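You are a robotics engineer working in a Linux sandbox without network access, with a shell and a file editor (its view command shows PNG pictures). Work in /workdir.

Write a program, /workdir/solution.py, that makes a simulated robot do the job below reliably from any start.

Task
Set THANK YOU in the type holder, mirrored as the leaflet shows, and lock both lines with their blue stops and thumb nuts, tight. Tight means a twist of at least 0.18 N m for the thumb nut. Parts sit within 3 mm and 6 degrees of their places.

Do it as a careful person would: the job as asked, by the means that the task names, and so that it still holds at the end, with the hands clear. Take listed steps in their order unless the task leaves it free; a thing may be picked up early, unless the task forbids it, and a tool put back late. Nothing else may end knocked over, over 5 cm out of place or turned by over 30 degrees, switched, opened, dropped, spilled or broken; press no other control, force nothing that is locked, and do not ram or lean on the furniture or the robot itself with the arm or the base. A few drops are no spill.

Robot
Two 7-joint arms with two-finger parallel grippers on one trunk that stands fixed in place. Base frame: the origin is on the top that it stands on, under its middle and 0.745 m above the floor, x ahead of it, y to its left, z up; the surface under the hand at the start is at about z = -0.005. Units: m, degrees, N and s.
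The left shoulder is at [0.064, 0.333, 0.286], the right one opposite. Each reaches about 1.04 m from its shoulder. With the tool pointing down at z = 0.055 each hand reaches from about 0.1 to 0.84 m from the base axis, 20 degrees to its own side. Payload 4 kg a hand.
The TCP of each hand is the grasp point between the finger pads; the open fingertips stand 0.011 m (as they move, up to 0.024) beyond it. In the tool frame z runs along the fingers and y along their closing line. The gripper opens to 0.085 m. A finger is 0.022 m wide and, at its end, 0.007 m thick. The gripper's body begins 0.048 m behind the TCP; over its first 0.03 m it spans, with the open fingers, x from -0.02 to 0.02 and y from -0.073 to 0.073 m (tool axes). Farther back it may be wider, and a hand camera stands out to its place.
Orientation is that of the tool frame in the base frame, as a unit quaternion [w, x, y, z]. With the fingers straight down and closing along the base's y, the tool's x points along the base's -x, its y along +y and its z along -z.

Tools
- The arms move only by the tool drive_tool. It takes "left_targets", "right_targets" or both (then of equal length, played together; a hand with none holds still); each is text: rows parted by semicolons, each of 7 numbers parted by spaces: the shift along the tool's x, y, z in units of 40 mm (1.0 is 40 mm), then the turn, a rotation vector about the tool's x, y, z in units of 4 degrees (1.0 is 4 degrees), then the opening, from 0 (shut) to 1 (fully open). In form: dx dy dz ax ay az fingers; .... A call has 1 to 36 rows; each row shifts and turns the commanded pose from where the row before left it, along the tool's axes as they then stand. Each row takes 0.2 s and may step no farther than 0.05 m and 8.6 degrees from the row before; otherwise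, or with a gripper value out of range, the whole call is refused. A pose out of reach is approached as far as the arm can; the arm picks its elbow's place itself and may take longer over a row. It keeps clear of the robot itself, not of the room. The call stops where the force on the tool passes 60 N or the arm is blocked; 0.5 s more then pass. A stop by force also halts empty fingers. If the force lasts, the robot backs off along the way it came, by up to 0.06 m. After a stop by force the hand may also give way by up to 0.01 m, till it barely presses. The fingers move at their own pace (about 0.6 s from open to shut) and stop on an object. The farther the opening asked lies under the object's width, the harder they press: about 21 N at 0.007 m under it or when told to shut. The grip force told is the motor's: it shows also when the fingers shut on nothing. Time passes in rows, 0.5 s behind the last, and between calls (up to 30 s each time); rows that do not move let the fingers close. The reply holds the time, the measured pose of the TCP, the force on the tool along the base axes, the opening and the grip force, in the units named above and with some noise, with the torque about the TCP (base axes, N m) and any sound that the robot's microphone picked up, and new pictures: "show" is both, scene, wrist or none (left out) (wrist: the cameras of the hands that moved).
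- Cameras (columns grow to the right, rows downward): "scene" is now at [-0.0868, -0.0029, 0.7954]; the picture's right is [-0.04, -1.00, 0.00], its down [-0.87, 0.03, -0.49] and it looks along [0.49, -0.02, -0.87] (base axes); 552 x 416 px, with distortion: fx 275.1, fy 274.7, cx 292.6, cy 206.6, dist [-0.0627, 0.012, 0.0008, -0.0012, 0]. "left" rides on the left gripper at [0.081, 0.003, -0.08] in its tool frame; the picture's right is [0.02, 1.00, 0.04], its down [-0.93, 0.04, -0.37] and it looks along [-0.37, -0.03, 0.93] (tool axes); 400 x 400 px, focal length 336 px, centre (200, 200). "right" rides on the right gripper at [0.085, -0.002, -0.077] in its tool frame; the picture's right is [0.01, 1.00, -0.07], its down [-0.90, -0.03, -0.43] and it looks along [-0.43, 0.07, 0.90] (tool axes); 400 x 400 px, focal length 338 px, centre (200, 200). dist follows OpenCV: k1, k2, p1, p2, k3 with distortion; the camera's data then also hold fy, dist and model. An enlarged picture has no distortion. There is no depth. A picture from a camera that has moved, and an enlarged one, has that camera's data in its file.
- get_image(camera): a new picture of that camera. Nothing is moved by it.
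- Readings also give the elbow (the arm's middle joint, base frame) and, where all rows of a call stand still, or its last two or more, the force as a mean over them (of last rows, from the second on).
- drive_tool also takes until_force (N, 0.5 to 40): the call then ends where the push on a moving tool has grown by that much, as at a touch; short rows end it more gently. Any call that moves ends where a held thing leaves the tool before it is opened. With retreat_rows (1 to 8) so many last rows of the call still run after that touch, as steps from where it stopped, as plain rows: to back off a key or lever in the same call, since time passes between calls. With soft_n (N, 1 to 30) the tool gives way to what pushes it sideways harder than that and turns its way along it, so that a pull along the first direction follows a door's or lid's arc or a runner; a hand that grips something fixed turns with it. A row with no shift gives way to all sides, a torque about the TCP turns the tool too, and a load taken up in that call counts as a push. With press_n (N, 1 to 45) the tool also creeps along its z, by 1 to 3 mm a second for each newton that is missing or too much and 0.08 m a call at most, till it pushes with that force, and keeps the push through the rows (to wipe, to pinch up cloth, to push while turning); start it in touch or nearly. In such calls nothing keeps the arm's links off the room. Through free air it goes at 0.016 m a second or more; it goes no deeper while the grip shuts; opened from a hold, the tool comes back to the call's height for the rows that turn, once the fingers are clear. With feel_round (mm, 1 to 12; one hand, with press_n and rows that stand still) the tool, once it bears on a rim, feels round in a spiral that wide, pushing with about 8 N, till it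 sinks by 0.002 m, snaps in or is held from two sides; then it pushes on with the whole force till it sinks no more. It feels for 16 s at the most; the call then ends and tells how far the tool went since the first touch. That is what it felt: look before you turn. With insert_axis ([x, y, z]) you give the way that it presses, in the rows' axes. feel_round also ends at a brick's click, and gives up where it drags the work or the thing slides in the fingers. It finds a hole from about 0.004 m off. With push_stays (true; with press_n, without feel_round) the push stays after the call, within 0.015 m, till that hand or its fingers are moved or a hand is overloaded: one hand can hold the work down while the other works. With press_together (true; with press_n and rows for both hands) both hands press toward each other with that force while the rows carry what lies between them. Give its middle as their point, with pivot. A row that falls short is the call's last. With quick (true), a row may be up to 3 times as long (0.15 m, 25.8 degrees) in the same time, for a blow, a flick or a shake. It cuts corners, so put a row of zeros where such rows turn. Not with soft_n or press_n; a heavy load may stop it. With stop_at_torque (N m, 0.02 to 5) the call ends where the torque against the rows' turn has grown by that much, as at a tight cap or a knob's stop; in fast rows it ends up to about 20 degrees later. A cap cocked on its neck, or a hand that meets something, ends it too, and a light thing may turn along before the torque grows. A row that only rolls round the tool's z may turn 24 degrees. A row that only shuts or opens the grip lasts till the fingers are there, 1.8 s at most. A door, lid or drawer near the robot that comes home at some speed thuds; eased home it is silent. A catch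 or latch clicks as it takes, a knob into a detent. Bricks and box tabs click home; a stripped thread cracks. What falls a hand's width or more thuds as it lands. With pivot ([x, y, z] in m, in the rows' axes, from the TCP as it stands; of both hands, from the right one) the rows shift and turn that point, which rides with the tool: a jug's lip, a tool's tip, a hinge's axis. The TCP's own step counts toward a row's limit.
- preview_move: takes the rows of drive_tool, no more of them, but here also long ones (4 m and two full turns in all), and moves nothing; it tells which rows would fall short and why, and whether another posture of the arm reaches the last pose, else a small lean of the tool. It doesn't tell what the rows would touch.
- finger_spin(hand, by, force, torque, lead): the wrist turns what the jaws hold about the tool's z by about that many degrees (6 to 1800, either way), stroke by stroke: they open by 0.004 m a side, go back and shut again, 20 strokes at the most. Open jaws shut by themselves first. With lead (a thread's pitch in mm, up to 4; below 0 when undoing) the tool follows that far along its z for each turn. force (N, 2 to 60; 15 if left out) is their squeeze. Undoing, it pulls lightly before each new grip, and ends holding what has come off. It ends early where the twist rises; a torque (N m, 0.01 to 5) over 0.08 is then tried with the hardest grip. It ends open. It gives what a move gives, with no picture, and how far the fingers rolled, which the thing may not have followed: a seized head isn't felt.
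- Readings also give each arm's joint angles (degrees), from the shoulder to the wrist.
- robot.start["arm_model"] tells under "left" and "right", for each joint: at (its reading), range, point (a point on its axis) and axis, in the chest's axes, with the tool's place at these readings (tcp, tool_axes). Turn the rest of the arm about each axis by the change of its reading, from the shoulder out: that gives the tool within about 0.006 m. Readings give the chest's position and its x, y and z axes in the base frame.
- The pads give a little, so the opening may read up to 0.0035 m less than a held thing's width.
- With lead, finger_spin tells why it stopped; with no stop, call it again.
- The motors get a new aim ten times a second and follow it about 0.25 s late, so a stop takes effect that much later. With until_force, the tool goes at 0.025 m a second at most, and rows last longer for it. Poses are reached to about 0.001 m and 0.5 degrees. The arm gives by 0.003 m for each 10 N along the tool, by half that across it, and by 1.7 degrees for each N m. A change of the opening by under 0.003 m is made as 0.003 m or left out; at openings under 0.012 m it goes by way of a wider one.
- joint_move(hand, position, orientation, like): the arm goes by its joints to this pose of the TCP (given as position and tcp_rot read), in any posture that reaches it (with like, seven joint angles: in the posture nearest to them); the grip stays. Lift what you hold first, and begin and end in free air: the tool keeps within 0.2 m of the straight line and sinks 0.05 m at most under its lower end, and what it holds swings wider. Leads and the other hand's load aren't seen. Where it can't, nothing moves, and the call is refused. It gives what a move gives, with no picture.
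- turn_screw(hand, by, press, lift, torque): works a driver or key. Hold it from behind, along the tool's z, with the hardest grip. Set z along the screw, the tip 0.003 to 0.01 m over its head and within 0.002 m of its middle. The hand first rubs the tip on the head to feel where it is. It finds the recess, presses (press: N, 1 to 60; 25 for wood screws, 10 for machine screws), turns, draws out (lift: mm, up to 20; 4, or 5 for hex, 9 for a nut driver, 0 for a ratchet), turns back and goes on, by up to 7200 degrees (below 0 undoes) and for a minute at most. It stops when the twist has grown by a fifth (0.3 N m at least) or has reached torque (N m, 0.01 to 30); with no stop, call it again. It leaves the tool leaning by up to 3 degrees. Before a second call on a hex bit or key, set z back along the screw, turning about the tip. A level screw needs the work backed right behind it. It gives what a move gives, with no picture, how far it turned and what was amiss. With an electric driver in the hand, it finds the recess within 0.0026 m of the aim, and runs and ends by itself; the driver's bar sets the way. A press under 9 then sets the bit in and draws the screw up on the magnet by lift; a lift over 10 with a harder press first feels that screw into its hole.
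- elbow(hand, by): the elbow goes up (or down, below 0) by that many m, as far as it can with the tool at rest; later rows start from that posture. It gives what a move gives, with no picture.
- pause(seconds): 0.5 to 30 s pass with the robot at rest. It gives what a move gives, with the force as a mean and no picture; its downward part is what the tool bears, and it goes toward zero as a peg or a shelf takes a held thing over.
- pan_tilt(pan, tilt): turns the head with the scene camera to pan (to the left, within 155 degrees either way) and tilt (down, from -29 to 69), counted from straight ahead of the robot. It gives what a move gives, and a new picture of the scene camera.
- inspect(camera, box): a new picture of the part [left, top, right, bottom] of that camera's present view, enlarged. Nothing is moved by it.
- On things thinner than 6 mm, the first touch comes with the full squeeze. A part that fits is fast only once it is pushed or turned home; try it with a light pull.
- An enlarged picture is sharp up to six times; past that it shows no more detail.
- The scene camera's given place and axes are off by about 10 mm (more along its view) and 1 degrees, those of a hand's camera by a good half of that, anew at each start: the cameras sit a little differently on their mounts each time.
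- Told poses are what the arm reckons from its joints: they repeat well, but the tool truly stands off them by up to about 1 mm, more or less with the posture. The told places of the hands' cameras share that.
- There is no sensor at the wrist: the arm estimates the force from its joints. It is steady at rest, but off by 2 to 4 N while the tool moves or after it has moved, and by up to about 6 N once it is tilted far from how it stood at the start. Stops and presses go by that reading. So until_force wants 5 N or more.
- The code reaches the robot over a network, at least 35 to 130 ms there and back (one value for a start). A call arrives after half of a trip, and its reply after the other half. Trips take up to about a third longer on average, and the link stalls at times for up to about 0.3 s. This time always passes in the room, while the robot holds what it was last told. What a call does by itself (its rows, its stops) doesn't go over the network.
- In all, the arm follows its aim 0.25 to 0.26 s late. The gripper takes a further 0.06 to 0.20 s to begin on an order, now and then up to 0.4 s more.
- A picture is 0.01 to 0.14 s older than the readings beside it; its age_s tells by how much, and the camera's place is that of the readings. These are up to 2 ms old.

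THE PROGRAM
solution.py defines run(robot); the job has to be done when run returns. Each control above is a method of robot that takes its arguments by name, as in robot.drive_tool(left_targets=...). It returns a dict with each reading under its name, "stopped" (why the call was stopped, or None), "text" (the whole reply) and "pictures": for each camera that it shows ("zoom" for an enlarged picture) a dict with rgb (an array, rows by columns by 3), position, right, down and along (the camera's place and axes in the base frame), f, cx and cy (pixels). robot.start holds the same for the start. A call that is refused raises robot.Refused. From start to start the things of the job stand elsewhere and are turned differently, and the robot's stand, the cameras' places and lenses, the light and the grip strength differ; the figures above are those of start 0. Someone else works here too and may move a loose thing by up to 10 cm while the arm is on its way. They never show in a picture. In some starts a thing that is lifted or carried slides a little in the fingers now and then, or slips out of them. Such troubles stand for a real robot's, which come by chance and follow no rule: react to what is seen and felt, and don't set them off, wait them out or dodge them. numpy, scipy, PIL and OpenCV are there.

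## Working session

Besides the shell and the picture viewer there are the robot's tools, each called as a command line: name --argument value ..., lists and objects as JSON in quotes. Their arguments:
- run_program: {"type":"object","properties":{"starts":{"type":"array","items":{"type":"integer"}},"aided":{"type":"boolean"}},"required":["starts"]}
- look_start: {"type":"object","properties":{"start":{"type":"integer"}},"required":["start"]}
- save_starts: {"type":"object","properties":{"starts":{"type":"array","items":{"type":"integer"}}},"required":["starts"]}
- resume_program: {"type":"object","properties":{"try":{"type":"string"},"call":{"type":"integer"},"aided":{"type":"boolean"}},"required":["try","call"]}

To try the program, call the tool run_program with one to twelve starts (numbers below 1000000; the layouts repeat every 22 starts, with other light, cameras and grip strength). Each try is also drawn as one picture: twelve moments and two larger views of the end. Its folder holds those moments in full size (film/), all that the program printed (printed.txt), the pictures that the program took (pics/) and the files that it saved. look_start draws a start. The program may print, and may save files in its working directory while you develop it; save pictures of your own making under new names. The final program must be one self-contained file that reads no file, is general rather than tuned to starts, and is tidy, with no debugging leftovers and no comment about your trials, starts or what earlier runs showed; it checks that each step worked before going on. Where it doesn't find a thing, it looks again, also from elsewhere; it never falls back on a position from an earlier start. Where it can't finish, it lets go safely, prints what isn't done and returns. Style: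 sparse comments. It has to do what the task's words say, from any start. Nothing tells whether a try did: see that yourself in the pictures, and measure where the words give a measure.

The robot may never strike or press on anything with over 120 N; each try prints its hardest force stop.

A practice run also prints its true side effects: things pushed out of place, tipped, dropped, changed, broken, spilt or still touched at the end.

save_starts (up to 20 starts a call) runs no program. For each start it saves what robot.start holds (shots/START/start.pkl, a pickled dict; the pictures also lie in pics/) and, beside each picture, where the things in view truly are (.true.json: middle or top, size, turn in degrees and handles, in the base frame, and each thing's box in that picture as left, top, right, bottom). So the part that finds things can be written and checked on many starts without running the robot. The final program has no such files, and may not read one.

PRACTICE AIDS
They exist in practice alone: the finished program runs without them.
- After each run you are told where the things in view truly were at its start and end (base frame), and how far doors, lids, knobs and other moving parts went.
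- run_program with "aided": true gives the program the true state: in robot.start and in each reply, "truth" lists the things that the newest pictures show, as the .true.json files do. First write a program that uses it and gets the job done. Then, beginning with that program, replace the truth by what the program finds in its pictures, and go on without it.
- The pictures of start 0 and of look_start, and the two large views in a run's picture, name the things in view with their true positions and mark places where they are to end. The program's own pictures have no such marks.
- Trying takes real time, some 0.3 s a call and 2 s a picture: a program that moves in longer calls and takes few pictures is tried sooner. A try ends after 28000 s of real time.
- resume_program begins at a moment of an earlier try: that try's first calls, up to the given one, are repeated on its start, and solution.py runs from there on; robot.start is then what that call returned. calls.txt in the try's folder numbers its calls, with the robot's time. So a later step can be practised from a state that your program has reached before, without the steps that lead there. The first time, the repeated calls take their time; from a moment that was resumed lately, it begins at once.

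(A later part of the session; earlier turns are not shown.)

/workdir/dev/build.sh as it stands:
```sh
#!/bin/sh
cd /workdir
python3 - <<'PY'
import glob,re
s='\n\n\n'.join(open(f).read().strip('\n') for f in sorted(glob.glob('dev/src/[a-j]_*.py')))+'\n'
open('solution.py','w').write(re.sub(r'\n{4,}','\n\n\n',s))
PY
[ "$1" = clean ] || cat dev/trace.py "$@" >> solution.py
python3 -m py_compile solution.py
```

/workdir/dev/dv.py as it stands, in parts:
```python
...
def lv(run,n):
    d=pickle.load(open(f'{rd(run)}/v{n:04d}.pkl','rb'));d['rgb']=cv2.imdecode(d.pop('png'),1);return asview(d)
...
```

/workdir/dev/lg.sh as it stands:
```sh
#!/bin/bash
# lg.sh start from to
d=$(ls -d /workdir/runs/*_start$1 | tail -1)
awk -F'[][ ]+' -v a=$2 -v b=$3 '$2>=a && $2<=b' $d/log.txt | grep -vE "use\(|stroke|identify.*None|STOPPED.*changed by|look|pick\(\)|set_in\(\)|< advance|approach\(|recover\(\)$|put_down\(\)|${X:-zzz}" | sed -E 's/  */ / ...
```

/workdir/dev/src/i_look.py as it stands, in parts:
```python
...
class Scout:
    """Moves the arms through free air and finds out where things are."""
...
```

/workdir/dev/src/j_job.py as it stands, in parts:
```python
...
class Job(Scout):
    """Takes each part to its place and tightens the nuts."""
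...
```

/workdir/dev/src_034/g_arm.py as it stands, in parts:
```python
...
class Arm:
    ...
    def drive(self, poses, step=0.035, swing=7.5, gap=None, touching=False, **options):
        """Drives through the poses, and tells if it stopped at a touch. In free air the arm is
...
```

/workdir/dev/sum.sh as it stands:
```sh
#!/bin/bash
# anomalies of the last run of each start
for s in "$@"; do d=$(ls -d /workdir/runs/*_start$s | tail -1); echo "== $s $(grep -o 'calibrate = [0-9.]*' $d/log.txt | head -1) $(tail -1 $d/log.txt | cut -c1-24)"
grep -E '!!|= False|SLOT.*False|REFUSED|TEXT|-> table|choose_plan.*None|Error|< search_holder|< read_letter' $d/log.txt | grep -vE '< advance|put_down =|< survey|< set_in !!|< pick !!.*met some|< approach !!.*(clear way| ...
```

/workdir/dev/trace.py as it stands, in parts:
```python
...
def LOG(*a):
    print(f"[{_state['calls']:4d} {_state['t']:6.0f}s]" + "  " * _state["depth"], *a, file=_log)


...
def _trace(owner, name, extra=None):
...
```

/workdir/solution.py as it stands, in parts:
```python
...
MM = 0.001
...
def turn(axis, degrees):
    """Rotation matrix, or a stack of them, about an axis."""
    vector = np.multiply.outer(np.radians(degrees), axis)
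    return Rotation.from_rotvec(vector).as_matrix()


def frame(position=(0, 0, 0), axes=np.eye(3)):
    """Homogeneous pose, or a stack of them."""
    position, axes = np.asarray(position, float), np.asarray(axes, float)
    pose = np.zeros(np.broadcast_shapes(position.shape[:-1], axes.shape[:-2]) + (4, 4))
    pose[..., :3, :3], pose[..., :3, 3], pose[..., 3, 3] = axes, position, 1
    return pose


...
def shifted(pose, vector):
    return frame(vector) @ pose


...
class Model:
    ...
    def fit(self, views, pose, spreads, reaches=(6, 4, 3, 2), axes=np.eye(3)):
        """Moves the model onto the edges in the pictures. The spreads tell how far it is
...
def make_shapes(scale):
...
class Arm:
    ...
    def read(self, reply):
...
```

```bash
cd /workdir && cat > dev/t41.py <<'EOF'
exec(open('/workdir/dev/dv.py').read())
import time
A=make_shapes(0.9477)['A']
place=frame(np.array([121.0,277.0,14.6])*MM,turn(Z,94.6))
for n in (259,261,263,265,284):
    v=lv(160,n)
    for steps in (range(-1,2),range(-6,2)):
        t=time.process_time()
        f=max((A.fit([v],shifted(place,1.2*MM*k*place[:3,0]),[2,2,.1,.2,.2,4]) for k in steps),key=merit_of)
        print(n,len(steps),np.round((f.place-place[:3,3])@place[:3,:3]*1e3,1),round(f.share,2),round(f.merit),round(time.process_time()-t,2))
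EOF
python3 dev/t41.py; diff -r dev/src_034 dev/src; awk 'length>110' solution.py | wc -l
```

```text
259 3 [-0.3  0.1  0. ] 0.48 25 0.02
259 8 [-5.4  0.2  0. ] 0.94 76 0.04
261 3 [-2.   1.1  0. ] 0.53 35 0.02
261 8 [-6.1  1.1  0. ] 0.9 86 0.04
263 3 [-0.9 -0.4 -0. ] 0.46 31 0.02
263 8 [-5.8  0.5  0. ] 0.96 103 0.04
265 3 [-2.4  0.9  0. ] 0.45 27 0.02
265 8 [-7.3  1.2  0. ] 0.83 89 0.04
284 3 [ 0.4 -0.2  0. ] 0.93 74 0.02
284 8 [ 0.4 -0.2  0. ] 0.93 74 0.04
diff -r dev/src_034/i_look.py dev/src/i_look.py
383c383,384
<         starts = [shifted(place, shift * MM * place[:3, 0]) for shift in (0, -1.2, 1.2)]
---
>         steps = range(-6 if slot.shape.name in LETTERS else -1, 2)
>         starts = [shifted(place, 1.2 * MM * step * place[:3, 0]) for step in steps]
390c391
<         return found.share > 0.55 and length(found.place - place[:3, 3]) < leeway and askew < 4.5
---
>         return found.share > 0.62 and length(found.place - place[:3, 3]) < leeway and askew < 4.5
diff -r dev/src_034/j_job.py dev/src/j_job.py
210c210
<             raise Setback(f"{slot} does not go in")
---
>             return self.mend(line)
216a217
>         stand = arm.pose
218c219,227
<         return self.check_slot(slot, self.close_up(slot.part.place)) or self.audit([slot])
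---
>         seen = self.check_slot(slot, self.close_up(slot.part.place)) or self.audit([slot])
>         world.failures += [(arm, stand)] * (not seen)
>         return seen
> 
>     def mend(self, line):
>         """For a part that does not go in: puts it down, and sees to the parts that are in its line."""
>         self.recover()
>         self.complete(line)
>         return False
0
```

```bash
cd /workdir && cat > dev/shortfall.py <<'EOF'


# ---- practice harness: leave two letters short and hide it from the first check
_todo, _hide = {"A", "U"}, []
_cl, _cs2 = Job.close_line, Scout.check_slot


def _short_line(self, home, along):
    name = self.plan.slot.shape.name
    if name in _todo:
        _todo.discard(name)
        _hide.append(1)
        LOG("HARNESS short", name, "!!")
        self.arm.drive([self.arm.aim])
        return self.arm.drive([shifted(home, -8 * MM * along + MM * Z), shifted(home, -8 * MM * along)], step=0.001, touching=True)
    return _cl(self, home, along)


def _hidden(self, slot, view):
    return bool(_hide and _hide.pop()) or _cs2(self, slot, view)


Job.close_line, Scout.check_slot = _short_line, _hidden
_trace(Job, "mend")
EOF
dev/build.sh dev/shortfall.py && echo built
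```

```text
built
```

run_program --starts '[116,0,3]'

```text
start 116: the program ran to its end; ended at 2111 s after 895 calls; force stops 0; side effects: none; picture: runs/037_start116/film.png
truly, at the start (base frame, m): letter t type middle [0.264, 0.387, 0.005], turned -84.0 degrees; letter h type middle [0.073, 0.607, 0.005], turned -67.0 degrees; letter a type middle [0.024, 0.544, 0.005], turned -83.0 degrees; letter k type middle [0.314, 0.314, 0.005], turned 16.0 degrees; letter y type middle [0.308, 0.408, 0.005], turned 80.0 degrees; letter o type middle [0.292, 0.591, 0.005], turned -58.0 degrees; short spacing block middle [0.251, 0.181, 0.003], turned -116.0 degrees; end stop middle [0.221, -0.146, 0.003], turned 111.0 degrees; long spacing block middle [0.097, 0.101, 0.003], turned 47.0 degrees; end stop middle [0.067, 0.195, 0.003], turned 166.0 degrees; thumb nut middle [0.313, 0.019, -0.001], turned -28.0 degrees; thumb nut middle [0.212, 0.096, -0.001], turned 99.0 degrees; type board middle [0.167, 0.498, -0.003], turned 95.0 degrees
truly, at the end (base frame, m): letter t type middle [0.119, 0.303, 0.016], turned 95.0 degrees; letter a type middle [0.137, 0.718, 0.005], turned -20.0 degrees; letter n type middle [0.167, -0.022, 0.005], turned 21.0 degrees; letter k type middle [0.314, 0.314, 0.005], turned 16.0 degrees; letter y type middle [0.308, 0.408, 0.005], turned 80.0 degrees; letter o type middle [0.292, 0.591, 0.005], turned -58.0 degrees; short spacing block middle [0.118, 0.315, 0.014], turned -85.0 degrees; end stop middle [0.221, -0.146, 0.003], turned 111.0 degrees; long spacing block middle [0.164, 0.317, 0.014], turned -86.0 degrees; end stop middle [0.067, 0.195, 0.003], turned 166.0 degrees; thumb nut middle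 [0.313, 0.019, -0.001], turned -28.0 degrees; thumb nut middle [0.212, 0.096, -0.001], turned 99.0 degrees; leaflet middle [-0.022, -0.776, 0.134], turned 95.0 degrees
Stopped because the T of line 1 could not be set. Not done: the T of line 1 is not set; the H of line 1 is not set; the A of line 1 is not set; the N of line 1 is not set; the K of line 1 is not set; the Y of line 2 is not set; the O of line 2 is not set; the U of line 2 is not set; the stop of line 1 is not set; the stop of line 2 is not set; the nut of line 1 is not set; the nut of line 2 is not set.

start 0: the program ran to its end; ended at 1552 s after 766 calls; force stops 0; side effects: none; picture: runs/037_start0/film.png
truly, at the start (base frame, m): letter t type middle [0.449, 0.152, 0.015], turned 76.0 degrees; letter h type middle [0.363, 0.185, 0.007], turned -166.0 degrees; letter a type middle [0.563, -0.002, 0.007], turned 93.0 degrees; letter n type middle [0.625, 0.111, 0.007], turned 153.0 degrees; letter k type middle [0.51, -0.049, 0.007], turned -154.0 degrees; letter y type middle [0.414, -0.128, 0.007], turned -105.0 degrees; letter o type middle [0.45, 0.231, 0.007], turned -159.0 degrees; letter u type middle [0.526, 0.27, 0.007], turned -104.0 degrees; short spacing block middle [0.131, -0.263, 0.004], turned -91.0 degrees; end stop middle [0.206, -0.115, 0.004], turned -133.0 degrees; long spacing block middle [0.3, -0.238, 0.004], turned -107.0 degrees; end stop middle [0.224, 0.013, 0.007], turned 120.0 degrees; thumb nut middle [0.289, 0.127, 0.001], turned -111.0 degrees; thumb nut middle [0.423, -0.073, 0.001], turned 105.0 degrees; leaflet middle [0.295, 0.29, 0.121], turned 39.0 degrees; type board middle [0.527, 0.158, -0.001], turned 31.0 degrees
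truly, at the end (base frame, m): letter t type middle [0.378, 0.11, 0.019], turned 39.0 degrees; letter h type middle [0.366, 0.099, 0.019], turned 39.0 degrees; letter a type middle [0.352, 0.088, 0.019], turned 39.0 degrees; letter n type middle [0.338, 0.077, 0.019], turned -141.0 degrees; letter k type middle [0.325, 0.066, 0.019], turned 39.0 degrees; letter y type middle [0.395, 0.061, 0.019], turned 39.0 degrees; letter o type middle [0.381, 0.049, 0.019], turned -141.0 degrees; letter u type middle [0.367, 0.038, 0.019], turned 39.0 degrees; short spacing block middle [0.387, 0.118, 0.017], turned -141.0 degrees; end stop middle [0.341, 0.017, 0.016], turned 38.0 degrees; long spacing block middle [0.412, 0.075, 0.016], turned 39.0 degrees; end stop middle [0.299, 0.045, 0.016], turned 38.0 degrees; thumb nut middle [0.29, 0.038, 0.021], turned 37.0 degrees; thumb nut middle [0.333, 0.01, 0.021], turned -20.0 degrees; leaflet middle [0.295, 0.29, 0.121], turned 39.0 degrees
THANK YOU is set and both lines are locked.

start 3: the program ran to its end; ended at 1967 s after 899 calls; force stops 0; side effects: none; picture: runs/037_start3/film.png
truly, at the start (base frame, m): letter t type middle [0.283, -0.558, 0.007], turned -127.0 degrees; letter h type middle [0.542, -0.598, 0.015], turned -28.0 degrees; letter a type middle [0.341, -0.506, 0.007], turned -82.0 degrees; letter n type middle [0.3, -0.481, 0.007], turned 180.0 degrees; letter k type middle [0.642, -0.434, 0.007], turned 97.0 degrees; letter y type middle [0.549, -0.39, 0.007], turned 66.0 degrees; letter o type middle [0.593, -0.493, 0.007], turned -46.0 degrees; letter u type middle [0.492, -0.49, 0.007], turned -114.0 degrees; short spacing block middle [0.236, -0.371, 0.005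], turned -120.0 degrees; end stop middle [0.25, -0.513, 0.005], turned -79.0 degrees; long spacing block middle [0.276, -0.401, 0.005], turned -105.0 degrees; end stop middle [0.397, -0.269, 0.005], turned -29.0 degrees; thumb nut middle [0.402, -0.531, 0.002], turned -38.0 degrees; thumb nut middle [0.272, -0.228, 0.002], turned -14.0 degrees; leaflet middle [0.567, -0.191, 0.127], turned -36.0 degrees; type board middle [0.549, -0.637, 0.0], turned -27.0 degrees
truly, at the end (base frame, m): letter a type middle [0.436, -0.398, 0.018], turned -39.0 degrees; letter n type middle [0.423, -0.388, 0.018], turned -39.0 degrees; letter k type middle [0.41, -0.378, 0.018], turned -38.0 degrees; letter o type middle [0.406, -0.432, 0.018], turned -39.0 degrees; letter u type middle [0.393, -0.422, 0.018], turned -38.0 degrees; end stop middle [0.369, -0.402, 0.016], turned -38.0 degrees; end stop middle [0.386, -0.358, 0.016], turned -39.0 degrees; thumb nut middle [0.378, -0.352, 0.021], turned -28.0 degrees; thumb nut middle [0.361, -0.396, 0.021], turned -127.0 degrees
THANK YOU is set and both lines are locked.
```

```bash
cd /workdir && N=60 W=140 dev/sum.sh 116; N=30 dev/sum.sh 0 3 | grep -v "choose_plan"
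```

```text
== 116 calibrate = 0.9483 [ 895   2111s] cpu 1129.
[ 103] travel !! there is no clear way
[ 106] TEXT right hand out of reach, approached as far as the arm can: row 27 (row 27: the arm would meet the robot's body; short by 0.006 m
[ 106] travel !! the right arm fell short
[ 106] < put_down !! the right arm fell short
[ 109] TEXT right hand out of reach, approached as far as the arm can: row 1 (row 1: the arm would meet the robot's body; short by 0.005 m a
[ 109] travel !! the right arm fell short
[ 109] < put_down !! the right arm fell short
[ 112] TEXT right hand out of reach, approached as far as the arm can: row 1 (row 1: the arm would meet the robot's body; short by 0.005 m a
[ 112] travel !! the right arm fell short
[ 112] < put_down !! the right arm fell short
[ 122] TEXT right hand out of reach, approached as far as the arm can: row 4 (row 4: the arm would meet the robot's body; short by 0.004 m a
[ 122] travel !! the right arm fell short
[ 126] REFUSED joint_move it found no way there; nothing moved
[ 126] take_posture(pose[ 328.5 -175. 450. ]h30.0l0.0) !! Refused it found no way there; nothing moved
[ 147] choose_plan(the T 1) = <plan right c25 lean10 -> table [ 0.347 -0.111 0.005]> 
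[ 151] < approach !! the T is not as it was
[ 157] choose_plan(the T 1) = <plan right c26 lean10 -> table [ 0.347 -0.111 0.005]> 
[ 172] TEXT right hand out of reach, approached as far as the arm can: row 20 (row 20: the arm would meet the robot's body; short by 0.004 m
[ 172] travel !! the right arm fell short
[ 176] REFUSED joint_move it found no way there; nothing moved
[ 176] take_posture(pose[ 328.5 -175. 450. ]h30.0l0.0) !! Refused it found no way there; nothing moved
[ 177] TEXT right hand out of reach, approached as far as the arm can: row 9 (row 9: joint 6, 7 at its end (1 is at the shoulder); short by 
[ 177] < travel !! the right arm fell short
[ 181] REFUSED joint_move it found no way there; nothing moved
[ 181] take_posture(pose[ 328.5 -175. 450. ]h30.0l0.0) !! Refused it found no way there; nothing moved
[ 182] TEXT right hand out of reach, approached as far as the arm can: row 9 (row 9: joint 6, 7 at its end (1 is at the shoulder); short by 
[ 182] < travel !! the right arm fell short
[ 186] REFUSED joint_move it found no way there; nothing moved
[ 186] take_posture(pose[ 328.5 -175. 450. ]h30.0l0.0) !! Refused it found no way there; nothing moved
[ 196] TEXT right hand out of reach, approached as far as the arm can: row 15 (row 15: the arm would meet the robot's body; short by 0.007 m
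[ 196] travel !! the right arm fell short
[ 199] TEXT right hand out of reach, approached as far as the arm can: row 1 (row 1: the arm would meet the robot's body; short by 0.004 m a
[ 199] travel !! the right arm fell short
[ 199] < put_down !! the right arm fell short
[ 202] TEXT right hand out of reach, approached as far as the arm can: row 1 (row 1: the arm would meet the robot's body; short by 0.004 m a
[ 202] travel !! the right arm fell short
[ 202] < put_down !! the right arm fell short
[ 205] TEXT right hand out of reach, approached as far as the arm can: row 1 (row 1: the arm would meet the robot's body; short by 0.004 m a
[ 205] travel !! the right arm fell short
[ 205] < put_down !! the right arm fell short
[ 216] < read_letter = <T [265.7 50. 1.4] yaw-153.2 tilt90 s0.96 m83> 
[ 216] choose_plan(the T 1) = <plan right c174 lean90 -> table [0.347 0.149 0.001]> 
[ 226] TEXT right hand out of reach, approached as far as the arm can: row 5 (row 5: the arm would meet the robot's body; short by 0.013 m a
[ 226] travel !! the right arm fell short
[ 226] < put_down !! the right arm fell short
[ 231] REFUSED joint_move it found no way there; nothing moved
[ 231] take_posture(pose[ 328.5 -175. 450. ]h30.0l0.0) !! Refused it found no way there; nothing moved
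[ 232] TEXT right hand out of reach, approached as far as the arm can: row 10 (row 10: joint 6, 7 at its end (1 is at the shoulder); short b
[ 232] < travel !! the right arm fell short
[ 232] < put_down !! the right arm fell short
[ 237] REFUSED joint_move it found no way there; nothing moved
[ 237] take_posture(pose[ 328.5 -175. 450. ]h30.0l0.0) !! Refused it found no way there; nothing moved
[ 238] TEXT right hand out of reach, approached as far as the arm can: row 10 (row 10: joint 6, 7 at its end (1 is at the shoulder); short b
[ 238] < travel !! the right arm fell short
[ 238] < put_down !! the right arm fell short
[ 243] REFUSED joint_move it found no way there; nothing moved
[ 243] take_posture(pose[ 328.5 -175. 450. ]h30.0l0.0) !! Refused it found no way there; nothing moved
[ 244] TEXT right hand out of reach, approached as far as the arm can: row 10 (row 10: joint 6, 7 at its end (1 is at the shoulder); short b
[ 244] < travel !! the right arm fell short
[ 244] < put_down !! the right arm fell short
== 0 calibrate = 0.994 [ 766   1552s] cpu 338.6
[ 148] < approach !! the T is not as it was
[ 205] HARNESS short A !!
[ 263] < recover = False 
[ 265] SLOT the A 1 view265 False [ 0.04 -0.49] dz0.0 a0.2 s0.98
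[ 267] SLOT the A 1 view267 False [ 0.06 -0.41] dz0.0 a0.4 s0.99
[ 269] SLOT the A 1 view269 False [-0.1 -0.32] dz0.0 a0.3 s0.99
[ 291] < mend = False 
[ 291] < set_in = False 
[ 387] HARNESS short U !!
[ 394] SLOT the U 2 view394 False [-0.28 -0.2 ] dz0.0 a0.2 s0.94
[ 396] SLOT the U 2 view396 False [-0.31 -0.25] dz0.0 a0.1 s0.97
[ 398] SLOT the U 2 view398 False [-0.33 -0.37] dz0.0 a0.2 s0.99
[ 400] SLOT the U 2 view400 False [-0.29 -0.3 ] dz0.0 a0.3 s0.96
[ 403] SLOT the U 2 view403 False [-0.46 -0.38] dz0.0 a0.6 s0.97
[ 405] SLOT the U 2 view405 False [-0.2 -0.38] dz0.0 a0.2 s0.94
== 3 calibrate = 0.9178 [ 899   1968s] cpu 399.2
[ 80] < pick !! the held thing left the tool
[ 127] travel !! the held thing left the tool
[ 146] < search_holder = False 
[ 273] HARNESS short A !!
[ 332] < recover = False 
[ 334] SLOT the A 1 view334 False [-0.72 -0.08] dz0.0 a0.8 s0.96
[ 336] SLOT the A 1 view336 False [-0.68 -0.22] dz0.0 a0.3 s0.98
[ 338] SLOT the A 1 view338 False [-1.04 -0.19] dz0.0 a1.0 s0.98
[ 359] < mend = False 
[ 359] < set_in = False 
[ 441] < approach !! the U is not as it was
[ 459] HARNESS short U !!
[ 466] SLOT the U 2 view466 False [-1.71 -0.24] dz-0.0 a0.1 s0.95
[ 468] SLOT the U 2 view468 False [-1.7 -0.12] dz0.0 a0.6 s0.80
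[ 470] SLOT the U 2 view470 False [-1.63 -0.41] dz0.0 a0.1 s0.84
```

```bash
cd /workdir && X="find\(|advance\(|id =|check_hold" N=75 W=210 dev/lg.sh 116 92 200; sed -n 1,76p dev/src/i_look.py
```

```text
[ 92] close_line([124.4 241. 40.7]h94.3l38.0, [-0.0746 0.9972 0. ])  at [124.5 240.7 41.6]h94.5l38.0 F[-1.2 0. 1. ] open20.5 
[ 95] SLOT the short of line 1 view95 True [0.37 0.01] dz-0.0 a0.5 s0.99
[ 95] < set_in = True 
[ 95] choose_plan(the long of line 2) = <plan right c53 grip[12.8 0. 26.6] lean20 -> the long of line 2> 
[ 96] travel([150. 157. 102.4]h-133.1l20.0)  j[ 82 50 16 73 159 -78 -15] 
[ 99] id = <long [ 97.7 101.3 3.2] yaw46.7 tilt0 s0.97 m147> 
[ 99] < approach = <long [ 97.7 101.3 3.2] yaw46.7 tilt0 s0.99 m84> 
[ 101] reach_in([106.4 110.6 29.8]h-133.3l20.0)  at [106.1 110.1 28.2]h-133.4l20.2 F[ 0.9 -0.5 -0.2] open31.7 
[ 103] < pick  at [106.3 110.3 69.1]h-133.5l19.6 F[-0.9 -0.2 -1.9] open20.5 
[ 103] travel([166.3 302.4 90.1]h94.4l20.0) !! there is no clear way
[ 103] < set_in !! there is no clear way
[ 106] TEXT right hand : row 27 (row 27: the arm would meet the robot's body; short by 0.006 m and 7.0 degrees)
[ 106] SHORT [255.9 149.6 87.9]h50.6l12.9 goal [281. 155.2 87. ]h22.1l15.4 [ 104 56 57 84 145 -66 -174]
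[ 106] travel([315.9 162.6 69.4]h-20.0l20.0) !! the right arm fell short
[ 106] < put_down !! the right arm fell short
[ 109] TEXT right hand : row 1 (row 1: the arm would meet the robot's body; short by 0.005 m and 6.0 degrees)
[ 109] SHORT [256.1 149.8 94. ]h50.2l12.9 goal [315.9 162.6 69.4]h-20.0l20.0 [ 104 56 57 84 145 -66 -174]
[ 109] travel([315.9 162.6 69.4]h-20.0l20.0) !! the right arm fell short
[ 109] < put_down !! the right arm fell short
[ 112] TEXT right hand : row 1 (row 1: the arm would meet the robot's body; short by 0.005 m and 6.0 degrees)
[ 112] SHORT [256.7 150.2 93.9]h49.3l12.8 goal [315.9 162.6 69.4]h-20.0l20.0 [ 103 55 57 84 146 -66 -176]
[ 112] travel([315.9 162.6 69.4]h-20.0l20.0) !! the right arm fell short
[ 112] < put_down !! the right arm fell short
[ 117] survey(., 0.36)
[ 119] travel([339.4 159.5 251.1]h29.4l14.0)  j[ 81 62 89 56 108 -118 -175] 
[ 121] id = <long [263.3 144.3 3.2] yaw47.0 tilt0 s0.96 m90> 
[ 121] < survey = True 
[ 121] < find = <long [263.3 144.3 3.2] yaw47.0 tilt0 s0.96 m90> 
[ 121] choose_plan(the long of line 2) = <plan right c49 grip[-13.5 0. 26.3] lean30 -> the long of line 2> 
[ 122] TEXT right hand : row 4 (row 4: the arm would meet the robot's body; short by 0.004 m and 1.0 degrees)
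[ 122] SHORT [289. 123.1 183.5]h35.9l6.5 goal [244.3 65.2 88.7]h47.0l30.0 [ 106 62 96 94 112 -91 -154]
[ 122] travel([244.3 65.2 88.7]h47.0l30.0) !! the right arm fell short
[ 122] < approach !! the right arm fell short
[ 123] recover()  
[ 123] choose_plan(the long of line 2) = <plan right c64 grip[-12.9 0. 26.6] lean20 -> the long of line 2> 
[ 125] travel([211.1 88.2 102.4]h47.0l20.0)
[ 126] REFUSED joint_move it found no way there; nothing moved
[ 126] take_posture([ 328.5 -175. 450. ]h30.0l0.0) !! Refused it found no way there; nothing moved
[ 128] < travel  j[ 106 30 39 124 144 -17 -173] 
[ 131] id = <long [262.5 144.2 3.2] yaw46.8 tilt0 s1.00 m144> 
[ 131] < approach = <long [262.5 144.2 3.2] yaw46.8 tilt0 s0.96 m90> 
[ 133] reach_in([253.6 134.8 29.8]h46.8l20.0)  at [253.8 134.5 30.4]h46.9l20.2 F[-0.4 0.6 0.9] open31.7 
[ 135] < pick  at [253.3 134.3 70.3]h47.1l20.2 F[ 1.5 1.1 -1.7] open20.5 
[ 137] travel([166.4 301.2 91.1]h94.4l20.0)  j[ 86 45 15 85 150 -34 -140] 
[ 141] lower([166.1 302.1 41. ]h94.3l20.1, False) = 0.002087 at [166.1 301.6 43.1]h94.7l20.1 F[ 2.1 0.1 -0.1] open20.5 
[ 144] close_line([166. 304.6 41. ]h94.3l20.1, [-0.0752 0.9972 0. ])  at [165.9 305.3 42.1]h94.3l19.8 F[-0.8 0. 1.3] open20.5 
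[ 147] SLOT the long of line 2 view147 True [1.11 0.29] dz0.0 a0.2 s1.00
[ 147] < set_in = True 
[ 147] choose_plan(the T of line 1) = <plan right c25 grip[ 3.6 0. 19.6] lean10 -> table [ 0.347 -0.111 0.005]> 
[ 148] travel([270.7 332. 106.7]h96.0l10.0)  j[ 80 57 24 55 153 -64 -141] 
[ 151] < approach !! the T is not as it was
[ 152] recover()  
[ 152] survey(., 0.36)
[ 153] travel([270. 336.7 266.2]h93.6l14.0)  j[ 80 50 30 42 151 -80 -147] 
[ 157] id = <T [265.2 388.8 5.5] yaw-84.2 tilt7 s0.81 m72> 
[ 157] < survey = True 
[ 157] < find = <T [265.2 388.8 5.5] yaw-84.2 tilt7 s0.81 m72> 
[ 157] choose_plan(the T of line 1) = <plan right c26 grip[ 2.1 0. 19.9] lean10 -> table [ 0.347 -0.111 0.005]> 
[ 158] travel([272.7 325. 100.8]h95.7l17.0)  j[ 80 53 24 67 144 -52 -132] 
[ 161] id = <T [265.1 388.1 4.6] yaw-84.2 tilt0 s0.89 m167> 
[ 161] < approach = <T [265.1 388.1 4.6] yaw-84.2 tilt0 s0.81 m72> 
[ 163] reach_in([265.3 386. 24.4]h95.8l10.0)  at [264.2 386. 24. ]h95.5l9.8 F[-0.7 -0.2 -0.8] open31.7 
[ 165] < pick  at [264.8 386.1 64.5]h95.5l9.8 F[ 0.7 0.2 -1.2] open20.5 
[ 166] travel([ 348. -113. 65.2]h120.0l10.0)  j[ 39 31 14 122 148 -33 -58] 
[ 169] lower([ 348.1 -113. 26.2]h120.0l9.2, True) = -0.001046 at [ 347. -112.4 25.2]h120.1l9.2 F[-1.2 1.4 -0.7] open20.5 
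[ 171] < put_down = False 
[ 171] choose_plan(the T of line 1) = <plan right c86 grip[-13.2 0. 26.2] lean30 -> the T of line 1> 
[ 172] TEXT right hand : row 20 (row 20: the arm would meet the robot's body; short by 0.004 m and 7.0 degrees)
[ 172] SHORT [318.1 -70.1 89.2]h-4.5l18.9 goal [302.8 -34.8 91.2]h-60.0l30.0 [ 102 79 100 110 121 -88 -176]
[ 172] travel([302.8 -34.8 91.2]h-60.0l30.0) !! the right arm fell short
[ 172] < approach !! the right arm fell short
[ 173] recover()  
[ 173] choose_plan(the T of line 1) = <plan right c94 grip[-13.3 0. 25.5] lean40 -> the T of line 1> 
[ 175] travel([298.1 -26.6 76.5]h-60.0l40.0)
[ 176] REFUSED joint_move it found no way there; nothing moved


# ---------------------------------------------------------------- looking round

CALIBRATION_VIEWS = [(-85, 0.24, (0.03, 0), (0, 0)), (-45, 0.32, (-0.05, 0), (0.35, 0)),
                     (0, 0.24, (0, -0.03), (-0.5, 0)), (0, 0.24, (0, 0), (0.3, 0)),
                     (45, 0.32, (0.06, 0), (0, 0.4)), (85, 0.24, (-0.02, 0), (0, 0))]


class Unfinished(Exception):
    """The job cannot go on."""


class Scout:
    """Moves the arms through free air and finds out where things are."""

    def __init__(self, robot):
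        self.robot = robot
        self.arms = [Arm(robot, "left"), Arm(robot, "right")]
        self.world = World(self.arms)
        self.arm = self.lost = None

    def get_ready(self):
        """Lifts both hands over everything on the table."""
        for arm in self.arms:
            polar = to_polar(arm.base, arm.aim)
            polar[2] = max(polar[2], TALLEST + 0.08)
            arm.drive([from_polar(arm.base, polar)])
            polar[1:3] = 0.4, TALLEST + 0.15
            arm.drive([from_polar(arm.base, polar)], gap=0.03)
            polar[3:] = 0
            arm.take_posture(from_polar(arm.base, polar + [20 * arm.sign, 0, 0, 0, 0, 0]))

    def use(self, arm):
        """Makes an arm the working one, with the other out of its way."""
        if not arm.working:
            self.arm = other = self.arms[arm is self.arms[0]]
            self.travel(other.park)
            self.arm, arm.working, other.working = arm, True, False
        if arm.holder is None and self.world.slots:
            self.calibrate()

    def travel(self, goal, load=None):
        """Goes through free air to a pose. A shoulder that has wound itself round is first
        turned back, where the upper arm stands upright."""
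        arm = self.arm
        if abs(arm.joints[2]) > 90:
            swing = arm.sign * np.clip(arm.sign * to_polar(arm.base, arm.aim)[0], -30, 110)
            upright = from_polar(arm.base, [swing, 0.31, TALLEST + 0.15, 0, 0, 0])
            with suppress(Setback, self.robot.Refused):
                self.follow_route(upright, load)
                arm.take_posture(upright)
        self.follow_route(goal, load)

    def follow_route(self, goal, load):
        arm, obstacles = self.arm, self.world.obstacles(self.arm)
        route = plan_route(arm.base, arm.aim, goal, obstacles, max(arm.gap, arm.opening), load)
        if route is None:
            self.world.failures.append((arm, goal))
            raise Setback("there is no clear way")
        for first in range(0, len(route), 30):
            arm.drive(route[first:first + 30])
            arm.raise_elbow()

    def stands(self, target, distances):
        """Safe tool poses that look at a point, their cameras' poses and the costs of going there."""
        arm, obstacles = self.arm, self.world.obstacles(self.arm)
        tools = np.concatenate([viewpoints(arm, target, distance) for distance in distances])
        cameras = tools @ arm.mount()
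        cost = strain(arm.base, tools) + 100 * abs(length(cameras[:, :3, 3] - target) - distances[0])
        cost += 0.08 * abs(to_polar(arm.base, tools) - to_polar(arm.base, arm.aim))[:, 5]
        cost += 0.1 * lean_of(tools)
        safe = (np.isfinite(cost) & (obstacles.arm_clearance(arm.base, tools, arm.gap) > 0.03)
                & (obstacles.clearance(tools, finger_balls(arm.gap)[::5]) > 0.025))
        return tools[safe], cameras[safe], cost[safe]
```

```bash
cd /workdir && cat dev/src/b_kin.py
```

```text
# ---------------------------------------------------------------- arm model

SHOULDER_Z, UPPER_ARM, FOREARM, HAND = 0.286, 0.4208, 0.3143, 0.3095
SPAN = (0.252, 0.729)
FULL_GAP, FINGER_HALF_WIDTH = 0.085, 0.011


def tip_reach(gap):
    """How far the fingertips stand beyond the TCP."""
    return np.sqrt(0.057 ** 2 - (gap / 2 - 0.0058) ** 2) - 0.0326


def finger_balls(gap):
    """The fingers as balls (x, y, z, radius) in the tool frame."""
    y, tip = gap / 2 / MM, tip_reach(gap) / MM
    balls = [(x, y + dy, tip - dz, 0)
             for x in (-11, 11) for dy in (0, 2.5, 5, 7.5) for dz in (0, 5, 9, 13, 17, 22)]
    balls += [(x, y + dy, tip, 0) for x in (-5.5, 0, 5.5) for dy in (0, 7.5)]
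    balls += [(x, y + 9, tip - dz, 5) for x in (-3, 3) for dz in (14, 22, 32)]
    balls = np.array(balls) * MM
    return np.concatenate([balls, balls * [1, -1, 1, 1]])


def hand_balls(gap):
    """Knuckles, gripper body, wrist and cameras as balls in the tool frame."""
    y = gap / 2 / MM
    balls = [(x, y + dy, -27, 12) for x in (-8, 8) for dy in (5, 20)]
    balls += [(0, 12, -66, 20), (0, min(53, y + 28), -58, 20), (0, 45, -85, 20), (50, 25, -160, 25)]
    balls += [(x, -side, z, radius) for x, side, z, radius in balls]
    balls += [(0, 0, z, 42) for z in (-110, -150, -190, -230, -270)]
    balls += [(0, 0, -310, 55), (88, 0, -92, 28), (55, 0, -120, 25)]
    return np.array(balls) * MM


def hand_screens(tool, gap):
    """Boxes round what the hand's camera sees of the gripper."""
    y, tip = gap / 2 + 0.5 * MM, tip_reach(gap)
    side = [box((-0.0115, 0.0115), (y, y + 0.008), (-0.015, tip + MM)),
            box((-0.011, 0.011), (y, y + 0.016), (-0.025, tip - 0.007)),
            box((-0.021, 0.021), (y - 0.003, y + 0.034), (-0.04, tip - 0.034)),
            box((-0.022, 0.022), (-MM, 0.075), (-0.08, -0.036))]
    return moved(tool, side) + moved(tool @ frame(axes=turn(Z, 180)), side)


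def elbow_up(base, tool):
    """Joint angles, elbow and wrist of an arm whose elbow is over its shoulder-wrist line."""
    shoulder = base + SHOULDER_Z * Z
    wrist = tool[..., :3, 3] - HAND * tool[..., :3, 2]
    way = wrist - shoulder
    cosine = (length(way) ** 2 - UPPER_ARM ** 2 - FOREARM ** 2) / (2 * UPPER_ARM * FOREARM)
    bend = np.arccos(np.clip(cosine, -1, 1))
    pitch = np.arctan2(length(way[..., :2]), way[..., 2])
    pitch -= np.arctan2(FOREARM * np.sin(bend), UPPER_ARM + FOREARM * np.cos(bend))
    swing, pitch, bend = bearing(way), np.degrees(pitch), np.degrees(bend)
    upper = turn(Z, swing) @ turn(Y, pitch)
    hand = np.swapaxes(upper @ turn(Y, bend), -1, -2) @ tool[..., :3, :3]
    twist = bearing(hand[..., :, 2])
    flex = np.degrees(np.arccos(np.clip(hand[..., 2, 2], -1, 1)))
    roll = np.degrees(np.arctan2(-hand[..., 2, 1], hand[..., 2, 0]))
    flip = abs(twist) > 90
    joints = np.stack([swing, pitch, 0 * swing, bend, wrap(twist + 180 * flip),
                       np.where(flip, -flex, flex), wrap(roll + 180 * flip)], -1)
    return joints, shoulder + UPPER_ARM * upper[..., :, 2], wrist


def to_polar(base, tool):
    """A tool pose as the wrist's swing and radius, the TCP's height, the lean and the heading."""
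    way = tool[..., :3, 3] - HAND * tool[..., :3, 2] - base
    swing = bearing(way)
    axes = turn(Z, -swing) @ tool[..., :3, :3]
    lean = unit(np.cross(-Z, axes[..., :, 2])) * lean_of(tool)[..., None]
    upright = Rotation.from_rotvec(-lean, degrees=True).as_matrix() @ axes
    return np.stack([swing, length(way[..., :2]), tool[..., 2, 3], lean[..., 0], lean[..., 1],
                     bearing(upright[..., :, 0])], -1)


def from_polar(base, polar):
    """The inverse of to_polar, with the radius drawn into the arm's span."""
    swing, radius, height, lean_x, lean_y, heading = np.moveaxis(np.asarray(polar, float), -1, 0)
    lean = Rotation.from_rotvec(np.stack([lean_x, lean_y, 0 * swing], -1), degrees=True)
    axes = turn(Z, swing) @ lean.as_matrix() @ pointing_down(heading)
    wrist_z = height - HAND * axes[..., 2, 2]
    near, far = (np.sqrt(np.maximum(span ** 2 - (wrist_z - SHOULDER_Z) ** 2, 0.01)) for span in SPAN)
    wrist = base + turn(Z, swing)[..., :, 0] * np.clip(radius, near, far)[..., None]
    return frame(wrist + wrist_z[..., None] * Z + HAND * axes[..., :, 2], axes)


def strain(base, tool):
    """A cost that grows toward the ends of the arm's reach and is infinite beyond them."""
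    joints, _, wrist = elbow_up(base, tool)
    span = length(wrist - base - SHOULDER_Z * Z)
    heading = abs(to_polar(base, tool)[..., 5])
    fine = ((span > SPAN[0] - 1e-6) & (span < SPAN[1] + 1e-6) & (heading < 165)
            & (abs(joints[..., 0]) < 150) & (abs(joints[..., 5]) < 112)
            & (length((wrist - base)[..., :2]) > 0.16))
    cost = (np.maximum(0.28 - span, 0) * 300 + np.maximum(span - 0.69, 0) * 200
            + np.maximum(heading - 100, 0) * 0.15 + np.maximum(heading - 148, 0)
            + np.maximum(abs(joints[..., 5]) - 98, 0) * 0.4)
    return np.where(fine, cost, np.inf)


class Obstacles:
    """The table, boxes (pose of the middle, half sizes) and rods (two ends and a radius)."""

    def __init__(self, table, boxes=(), rods=()):
        self.table, self.boxes, self.rods = table, list(boxes), list(rods)

    def near(self, point, radius):
        boxes = [item for item in self.boxes if Obstacles(-1, [item]).distance(point) < radius]
        rods = [item for item in self.rods if Obstacles(-1, [], [item]).distance(point) < radius]
        return Obstacles(self.table, boxes, rods)

    def distance(self, points):
        nearest = points[..., 2] - self.table
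        for pose, half in self.boxes:
            beyond = abs((points - pose[:3, 3]) @ pose[:3, :3]) - half
            outside = length(np.maximum(beyond, 0)) + np.minimum(beyond.max(-1), 0)
            nearest = np.minimum(nearest, outside)
        for start, end, radius in self.rods:
            share = np.clip((points - start) @ (end - start) / length(end - start) ** 2, 0, 1)
            nearest = np.minimum(nearest, length(points - start - share[..., None] * (end - start)) - radius)
        return nearest

    def clearance(self, tool, balls):
        return np.min(self.distance(apply(tool, balls[:, :3])) - balls[:, 3], -1)

    def arm_clearance(self, base, tool, gap):
        """Clearance of the arm and the hand, but for the fingers."""
        _, elbow, wrist = elbow_up(base, tool)
        shares = np.linspace(0, 1, 6)[:, None]
        fore = elbow[..., None, :] * (1 - shares) + wrist[..., None, :] * shares
        upper = elbow[..., None, :] * (1 - shares / 2) + (base + SHOULDER_Z * Z) * shares / 2
        links = self.distance(np.concatenate([fore, upper], -2)).min(-1) - 0.05
        return np.minimum(links, self.clearance(tool, hand_balls(gap)))
```

View /workdir/runs/037_start116/film.png

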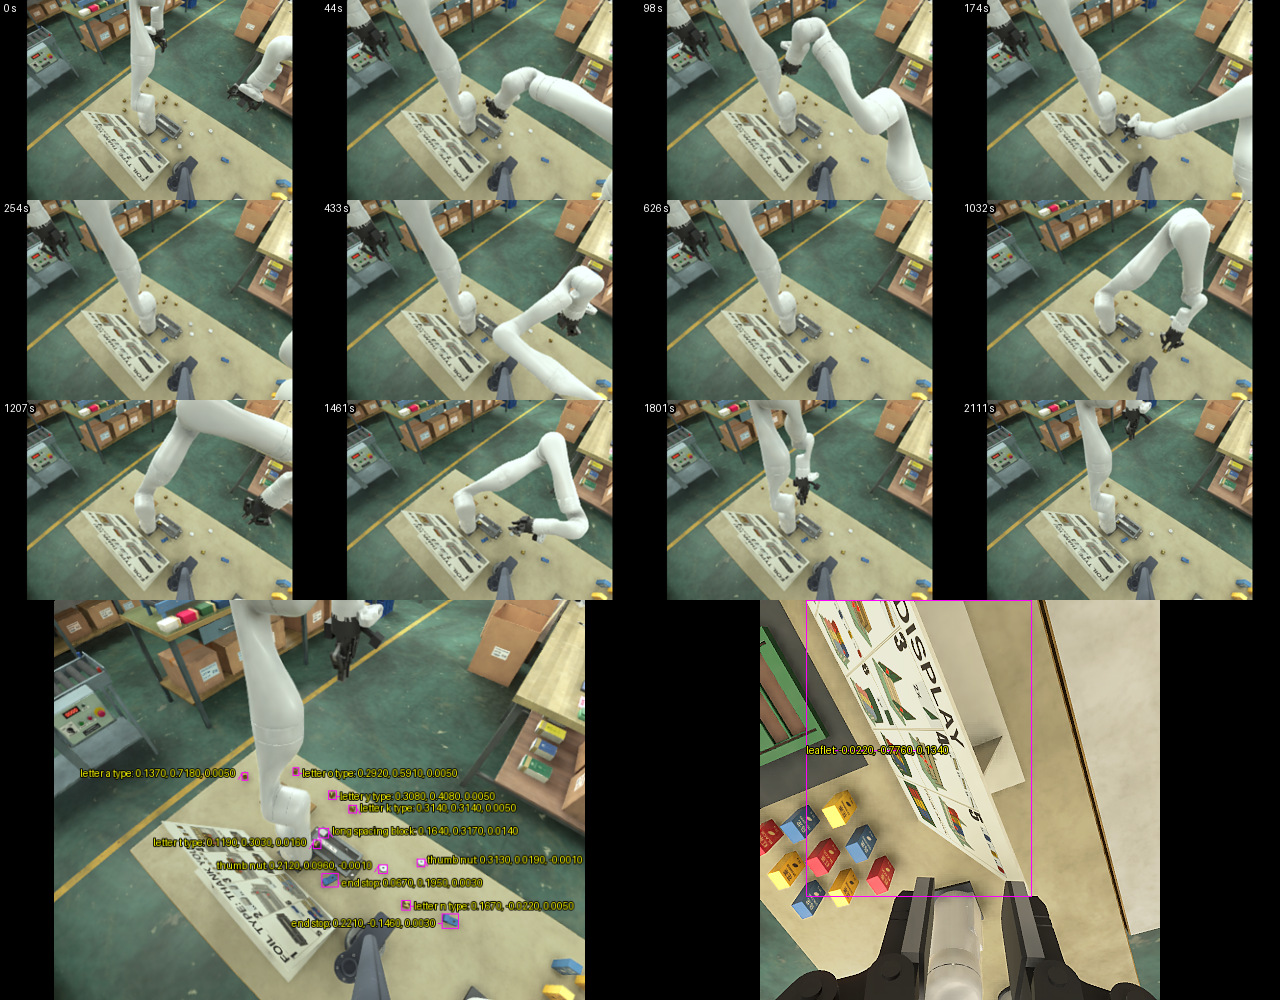

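```bash
cd /workdir && grep -E "j\[" runs/037_start116/log.txt | awk -F'[][ ]+' '$2>=60 && $2<=97' | sed -E 's/  */ /g' | cut -c1-150; echo; X="find\(|advance\(|id =|check_hold|TEXT|SHORT|REFUSED|take_posture|travel|reach_in|< pick|survey|lower|recover|< put_down|< find" N=400 W=130 dev/lg.sh 116 245 895 > /tmp/o.txt; wc -l /tmp/o.txt; head -90 /tmp/o.txt
```

```text
[ 72 123s] travel(pose[ 122.1 -115.4 323.8]h84.7l14.0) = None j[ 95 -21 4 122 12 70 -10] 
[ 76 155s] travel(pose[211.6 95.5 75. ]h64.6l40.0) = None j[ 64 37 -13 142 160 41 -168] 
[ 85 167s] travel(pose[124.7 237.1 90.1]h94.4l40.0, arr(14, 4)) = None j[ 59 42 -27 119 165 17 -144] 
[ 96 192s] travel(pose[150. 157. 102.4]h-133.1l20.0) = None j[ 82 50 16 73 159 -78 -15] 

229 /tmp/o.txt
[ 265] id = <T [371.7 -0.7 1.4] yaw169.4 tilt90 s0.95 m74 illegible> 
[ 265] read_letter()
[ 271] id = <T [369.7 0.5 1.4] yaw169.4 tilt90 s0.91 m78> 
[ 271] < read_letter = <T [369.7 0.5 1.4] yaw169.4 tilt90 s0.91 m78> 
[ 271] choose_plan(the T of line 1) = <plan right c70 grip[-22.1 0. 16.7] lean50 -> table [0.347 0.149 0.005]> 
[ 272] < approach !! the right arm fell short
[ 273] choose_plan(the T of line 1) = <plan right c73 grip[-23.2 0. 13.6] lean60 -> table [0.347 0.149 0.005]> 
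[ 278] id = <T [368.6 0.4 1.4] yaw169.4 tilt90 s0.92 m176> 
[ 278] < approach = <T [368.6 0.4 1.4] yaw169.4 tilt90 s0.91 m78> 
[ 288] choose_plan(the T of line 1) = <plan right c81 grip[-13.2 0. 26.2] lean30 -> the T of line 1> 
[ 293] id = <T [347.3 149.4 4.6] yaw139.5 tilt0 s1.00 m197> 
[ 293] < approach = <T [347.3 149.4 4.6] yaw139.5 tilt0 s0.91 m78> 
[ 305] close_line([125. 232.9 41.2]h94.3l29.2, [-0.0744 0.9972 0. ])  at [125.4 233.5 42.3]h94.3l29.4 F[-1.9 -1.8 4.4] open20.5 
[ 308] SLOT the T of line 1 view308 True [ 7.24 -0.31] dz0.0 a0.1 s0.92
[ 308] < set_in = True 
[ 308] choose_plan(the H of line 1) = <plan left c43 grip[-0.2 0. 17.6] lean0 -> table [ 0.207 -0.001 0.005]> 
[ 313] calibrate()
[ 326] < calibrate = 0.9483 fix[ 0. -3.5 0.2] [ 0.2 -0.09 0.28] holder [141.1 327.3 11.2]h94.3l0.0 
[ 330] id = <H [ 73.8 608.4 4.6] yaw113.0 tilt0 s0.99 m230> 
[ 330] < approach = <H [ 73.8 608.4 4.6] yaw113.0 tilt0 s0.90 m111> 
[ 341] choose_plan(the H of line 1) = <plan left c80 grip[10.1 0. 26.8] lean30 -> the H of line 1> 
[ 346] id = <H [208.6 -0.6 4.6] yaw-19.5 tilt0 s0.90 m218> 
[ 346] < approach = <H [208.6 -0.6 4.6] yaw-19.5 tilt0 s0.90 m111> 
[ 358] close_line([124.7 234.8 42.8]h-85.6l32.5, [-0.077 0.997 0. ])  at [125. 233.7 43.7]h-85.8l32.8 F[-4.2 -0.2 -0.2] open20.5 
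[ 361] SLOT the H of line 1 view361 True [ 9.07 -0.25] dz0.0 a0.3 s0.99
[ 361] < set_in = True 
[ 361] choose_plan(the A of line 1) = <plan left c59 grip[-15.4 0. 25.2] lean40 -> the A of line 1> 
[ 366] id = <A [ 23.3 544.5 4.6] yaw-83.6 tilt0 s0.97 m220> 
[ 366] < approach = <A [ 23.3 544.5 4.6] yaw-83.6 tilt0 s0.97 m124> 
[ 376] HARNESS short A !!
[ 382] < set_in = True 
[ 382] choose_plan(the N of line 1) = <plan left c53 grip[15.1 0. 25.9] lean30 -> the N of line 1> 
[ 386] id = <N [194.8 642.9 4.6] yaw-0.5 tilt0 s0.90 m225> 
[ 386] < approach = <N [194.8 642.9 4.6] yaw-0.5 tilt0 s0.99 m127> 
[ 426] mend([the short of line 1, the T of line 1, the H of line 1, the A of line 1])
[ 434] audit([the short of line 1, the T of line 1, the H of line 1, the A of line 1])
[ 436] SLOT the short of line 1 view436 True [0.93 0. ] dz-0.0 a0.2 s0.75
[ 436] SLOT the T of line 1 view436 False [ 0.22 -0.1 ] dz-0.0 a0.7 s0.95
[ 436] SLOT the H of line 1 view436 False [ 0.35 -0.21] dz0.0 a1.0 s0.82
[ 436] SLOT the A of line 1 view436 False [ 0.02 -0.2 ] dz0.0 a0.2 s0.90
[ 438] SLOT the T of line 1 view438 False [ 0.22 -0.19] dz0.0 a0.3 s0.99
[ 438] SLOT the H of line 1 view438 False [ 0.12 -0.27] dz0.0 a0.2 s0.95
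[ 438] SLOT the A of line 1 view438 False [ 0.08 -0.23] dz-0.0 a0.2 s0.98
[ 440] SLOT the T of line 1 view440 False [ 0.28 -0.18] dz-0.0 a1.8 s0.80
[ 440] SLOT the H of line 1 view440 False [ 0.3 -0.24] dz-0.0 a0.3 s0.80
[ 440] SLOT the A of line 1 view440 False [-0. -0.19] dz0.0 a1.0 s0.82
[ 440] < audit = False 
[ 440] make_room() = False 
[ 440] make_room()
[ 444] id = <A [122.8 268.1 15.3] yaw94.9 tilt0 s0.95 m188> 
[ 444] < approach = <A [122.8 268.1 15.3] yaw94.9 tilt0 s0.97 m124> 
[ 457] < make_room = False 
[ 457] make_room()
[ 471] id = <K [316.3 311. 4.6] yaw15.9 tilt0 s0.96 m126> 
[ 473] id = <N [170.5 -22.4 4.6] yaw20.7 tilt0 s0.96 m127> 
[ 474] id = <stop [ 225. -147.4 3.2] yaw110.9 tilt0 s0.77 m57> 
[ 483] id = <nut [213.9 94.5 -0.2] yaw30.0 tilt0 s0.91 m79> 
[ 484] id = <nut [315. 17.8 -0.2] yaw6.0 tilt0 s0.87 m80> 
[ 489] id = <stop [ 224.6 -146. 3.2] yaw109.8 tilt0 s0.96 m42> 
[ 499] id = <N [168.5 -22.9 4.6] yaw21.0 tilt0 s0.91 m120> 
[ 499] < make_room = False 
[ 499] choose_plan(the T of line 1)  
[ 499] make_room() = False 
[ 499] choose_plan(the T of line 1)  
[ 499] make_room()
[ 513] id = <K [316.3 310.8 4.6] yaw15.9 tilt0 s0.97 m128> 
[ 514] id = <N [170.6 -22.6 4.6] yaw20.7 tilt0 s0.96 m126> 
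[ 523] id = <N [169. -22.9 4.6] yaw20.7 tilt0 s0.88 m116> 
[ 524] id = <nut [214. 94.4 -0.2] yaw6.0 tilt0 s0.89 m77> 
[ 540] id = <nut [314.6 17.8 -0.2] yaw6.0 tilt0 s0.87 m81> 
[ 540] < make_room = False 
[ 540] search_holder(., [0.1192 0.3088 0.0153], [0.15 0.3 0. ])
[ 544] id = <T [119.3 302.3 11.7] yaw95.6 tilt0 s0.79 m126> 
[ 544] < search_holder = True 
[ 544] choose_plan(the T of line 1)  
[ 544] make_room() = False 
[ 544] choose_plan(the T of line 1)  
[ 544] make_room()
[ 552] id = <N [170.6 -20. 4.6] yaw20.6 tilt0 s0.99 m129> 
[ 553] id = <nut [215.4 97. -0.2] yaw12.0 tilt0 s0.87 m80> 
[ 554] id = <nut [316.2 19.9 -0.2] yaw12.0 tilt0 s0.86 m79> 
[ 563] id = <nut [215.5 94.4 -0.2] yaw12.0 tilt0 s0.92 m60> 
[ 564] id = <N [170.9 -22.9 4.6] yaw20.3 tilt0 s0.98 m130> 
[ 572] id = <nut [215.7 98.8 -0.2] yaw36.0 tilt0 s0.87 m77> 
[ 573] id = <Y [311.1 408. 4.6] yaw80.2 tilt180 s0.99 m50 illegible> 
[ 580] id = <nut [315.7 17.5 -0.2] yaw0.0 tilt0 s0.90 m85> 
[ 581] id = <N [170.2 -23.2 4.6] yaw20.7 tilt0 s0.99 m134> 
[ 582] id = <stop [ 224. -146.8 3.2] yaw111.3 tilt0 s0.98 m158> 
[ 582] < make_room = False 
[ 582] read_letter()
```

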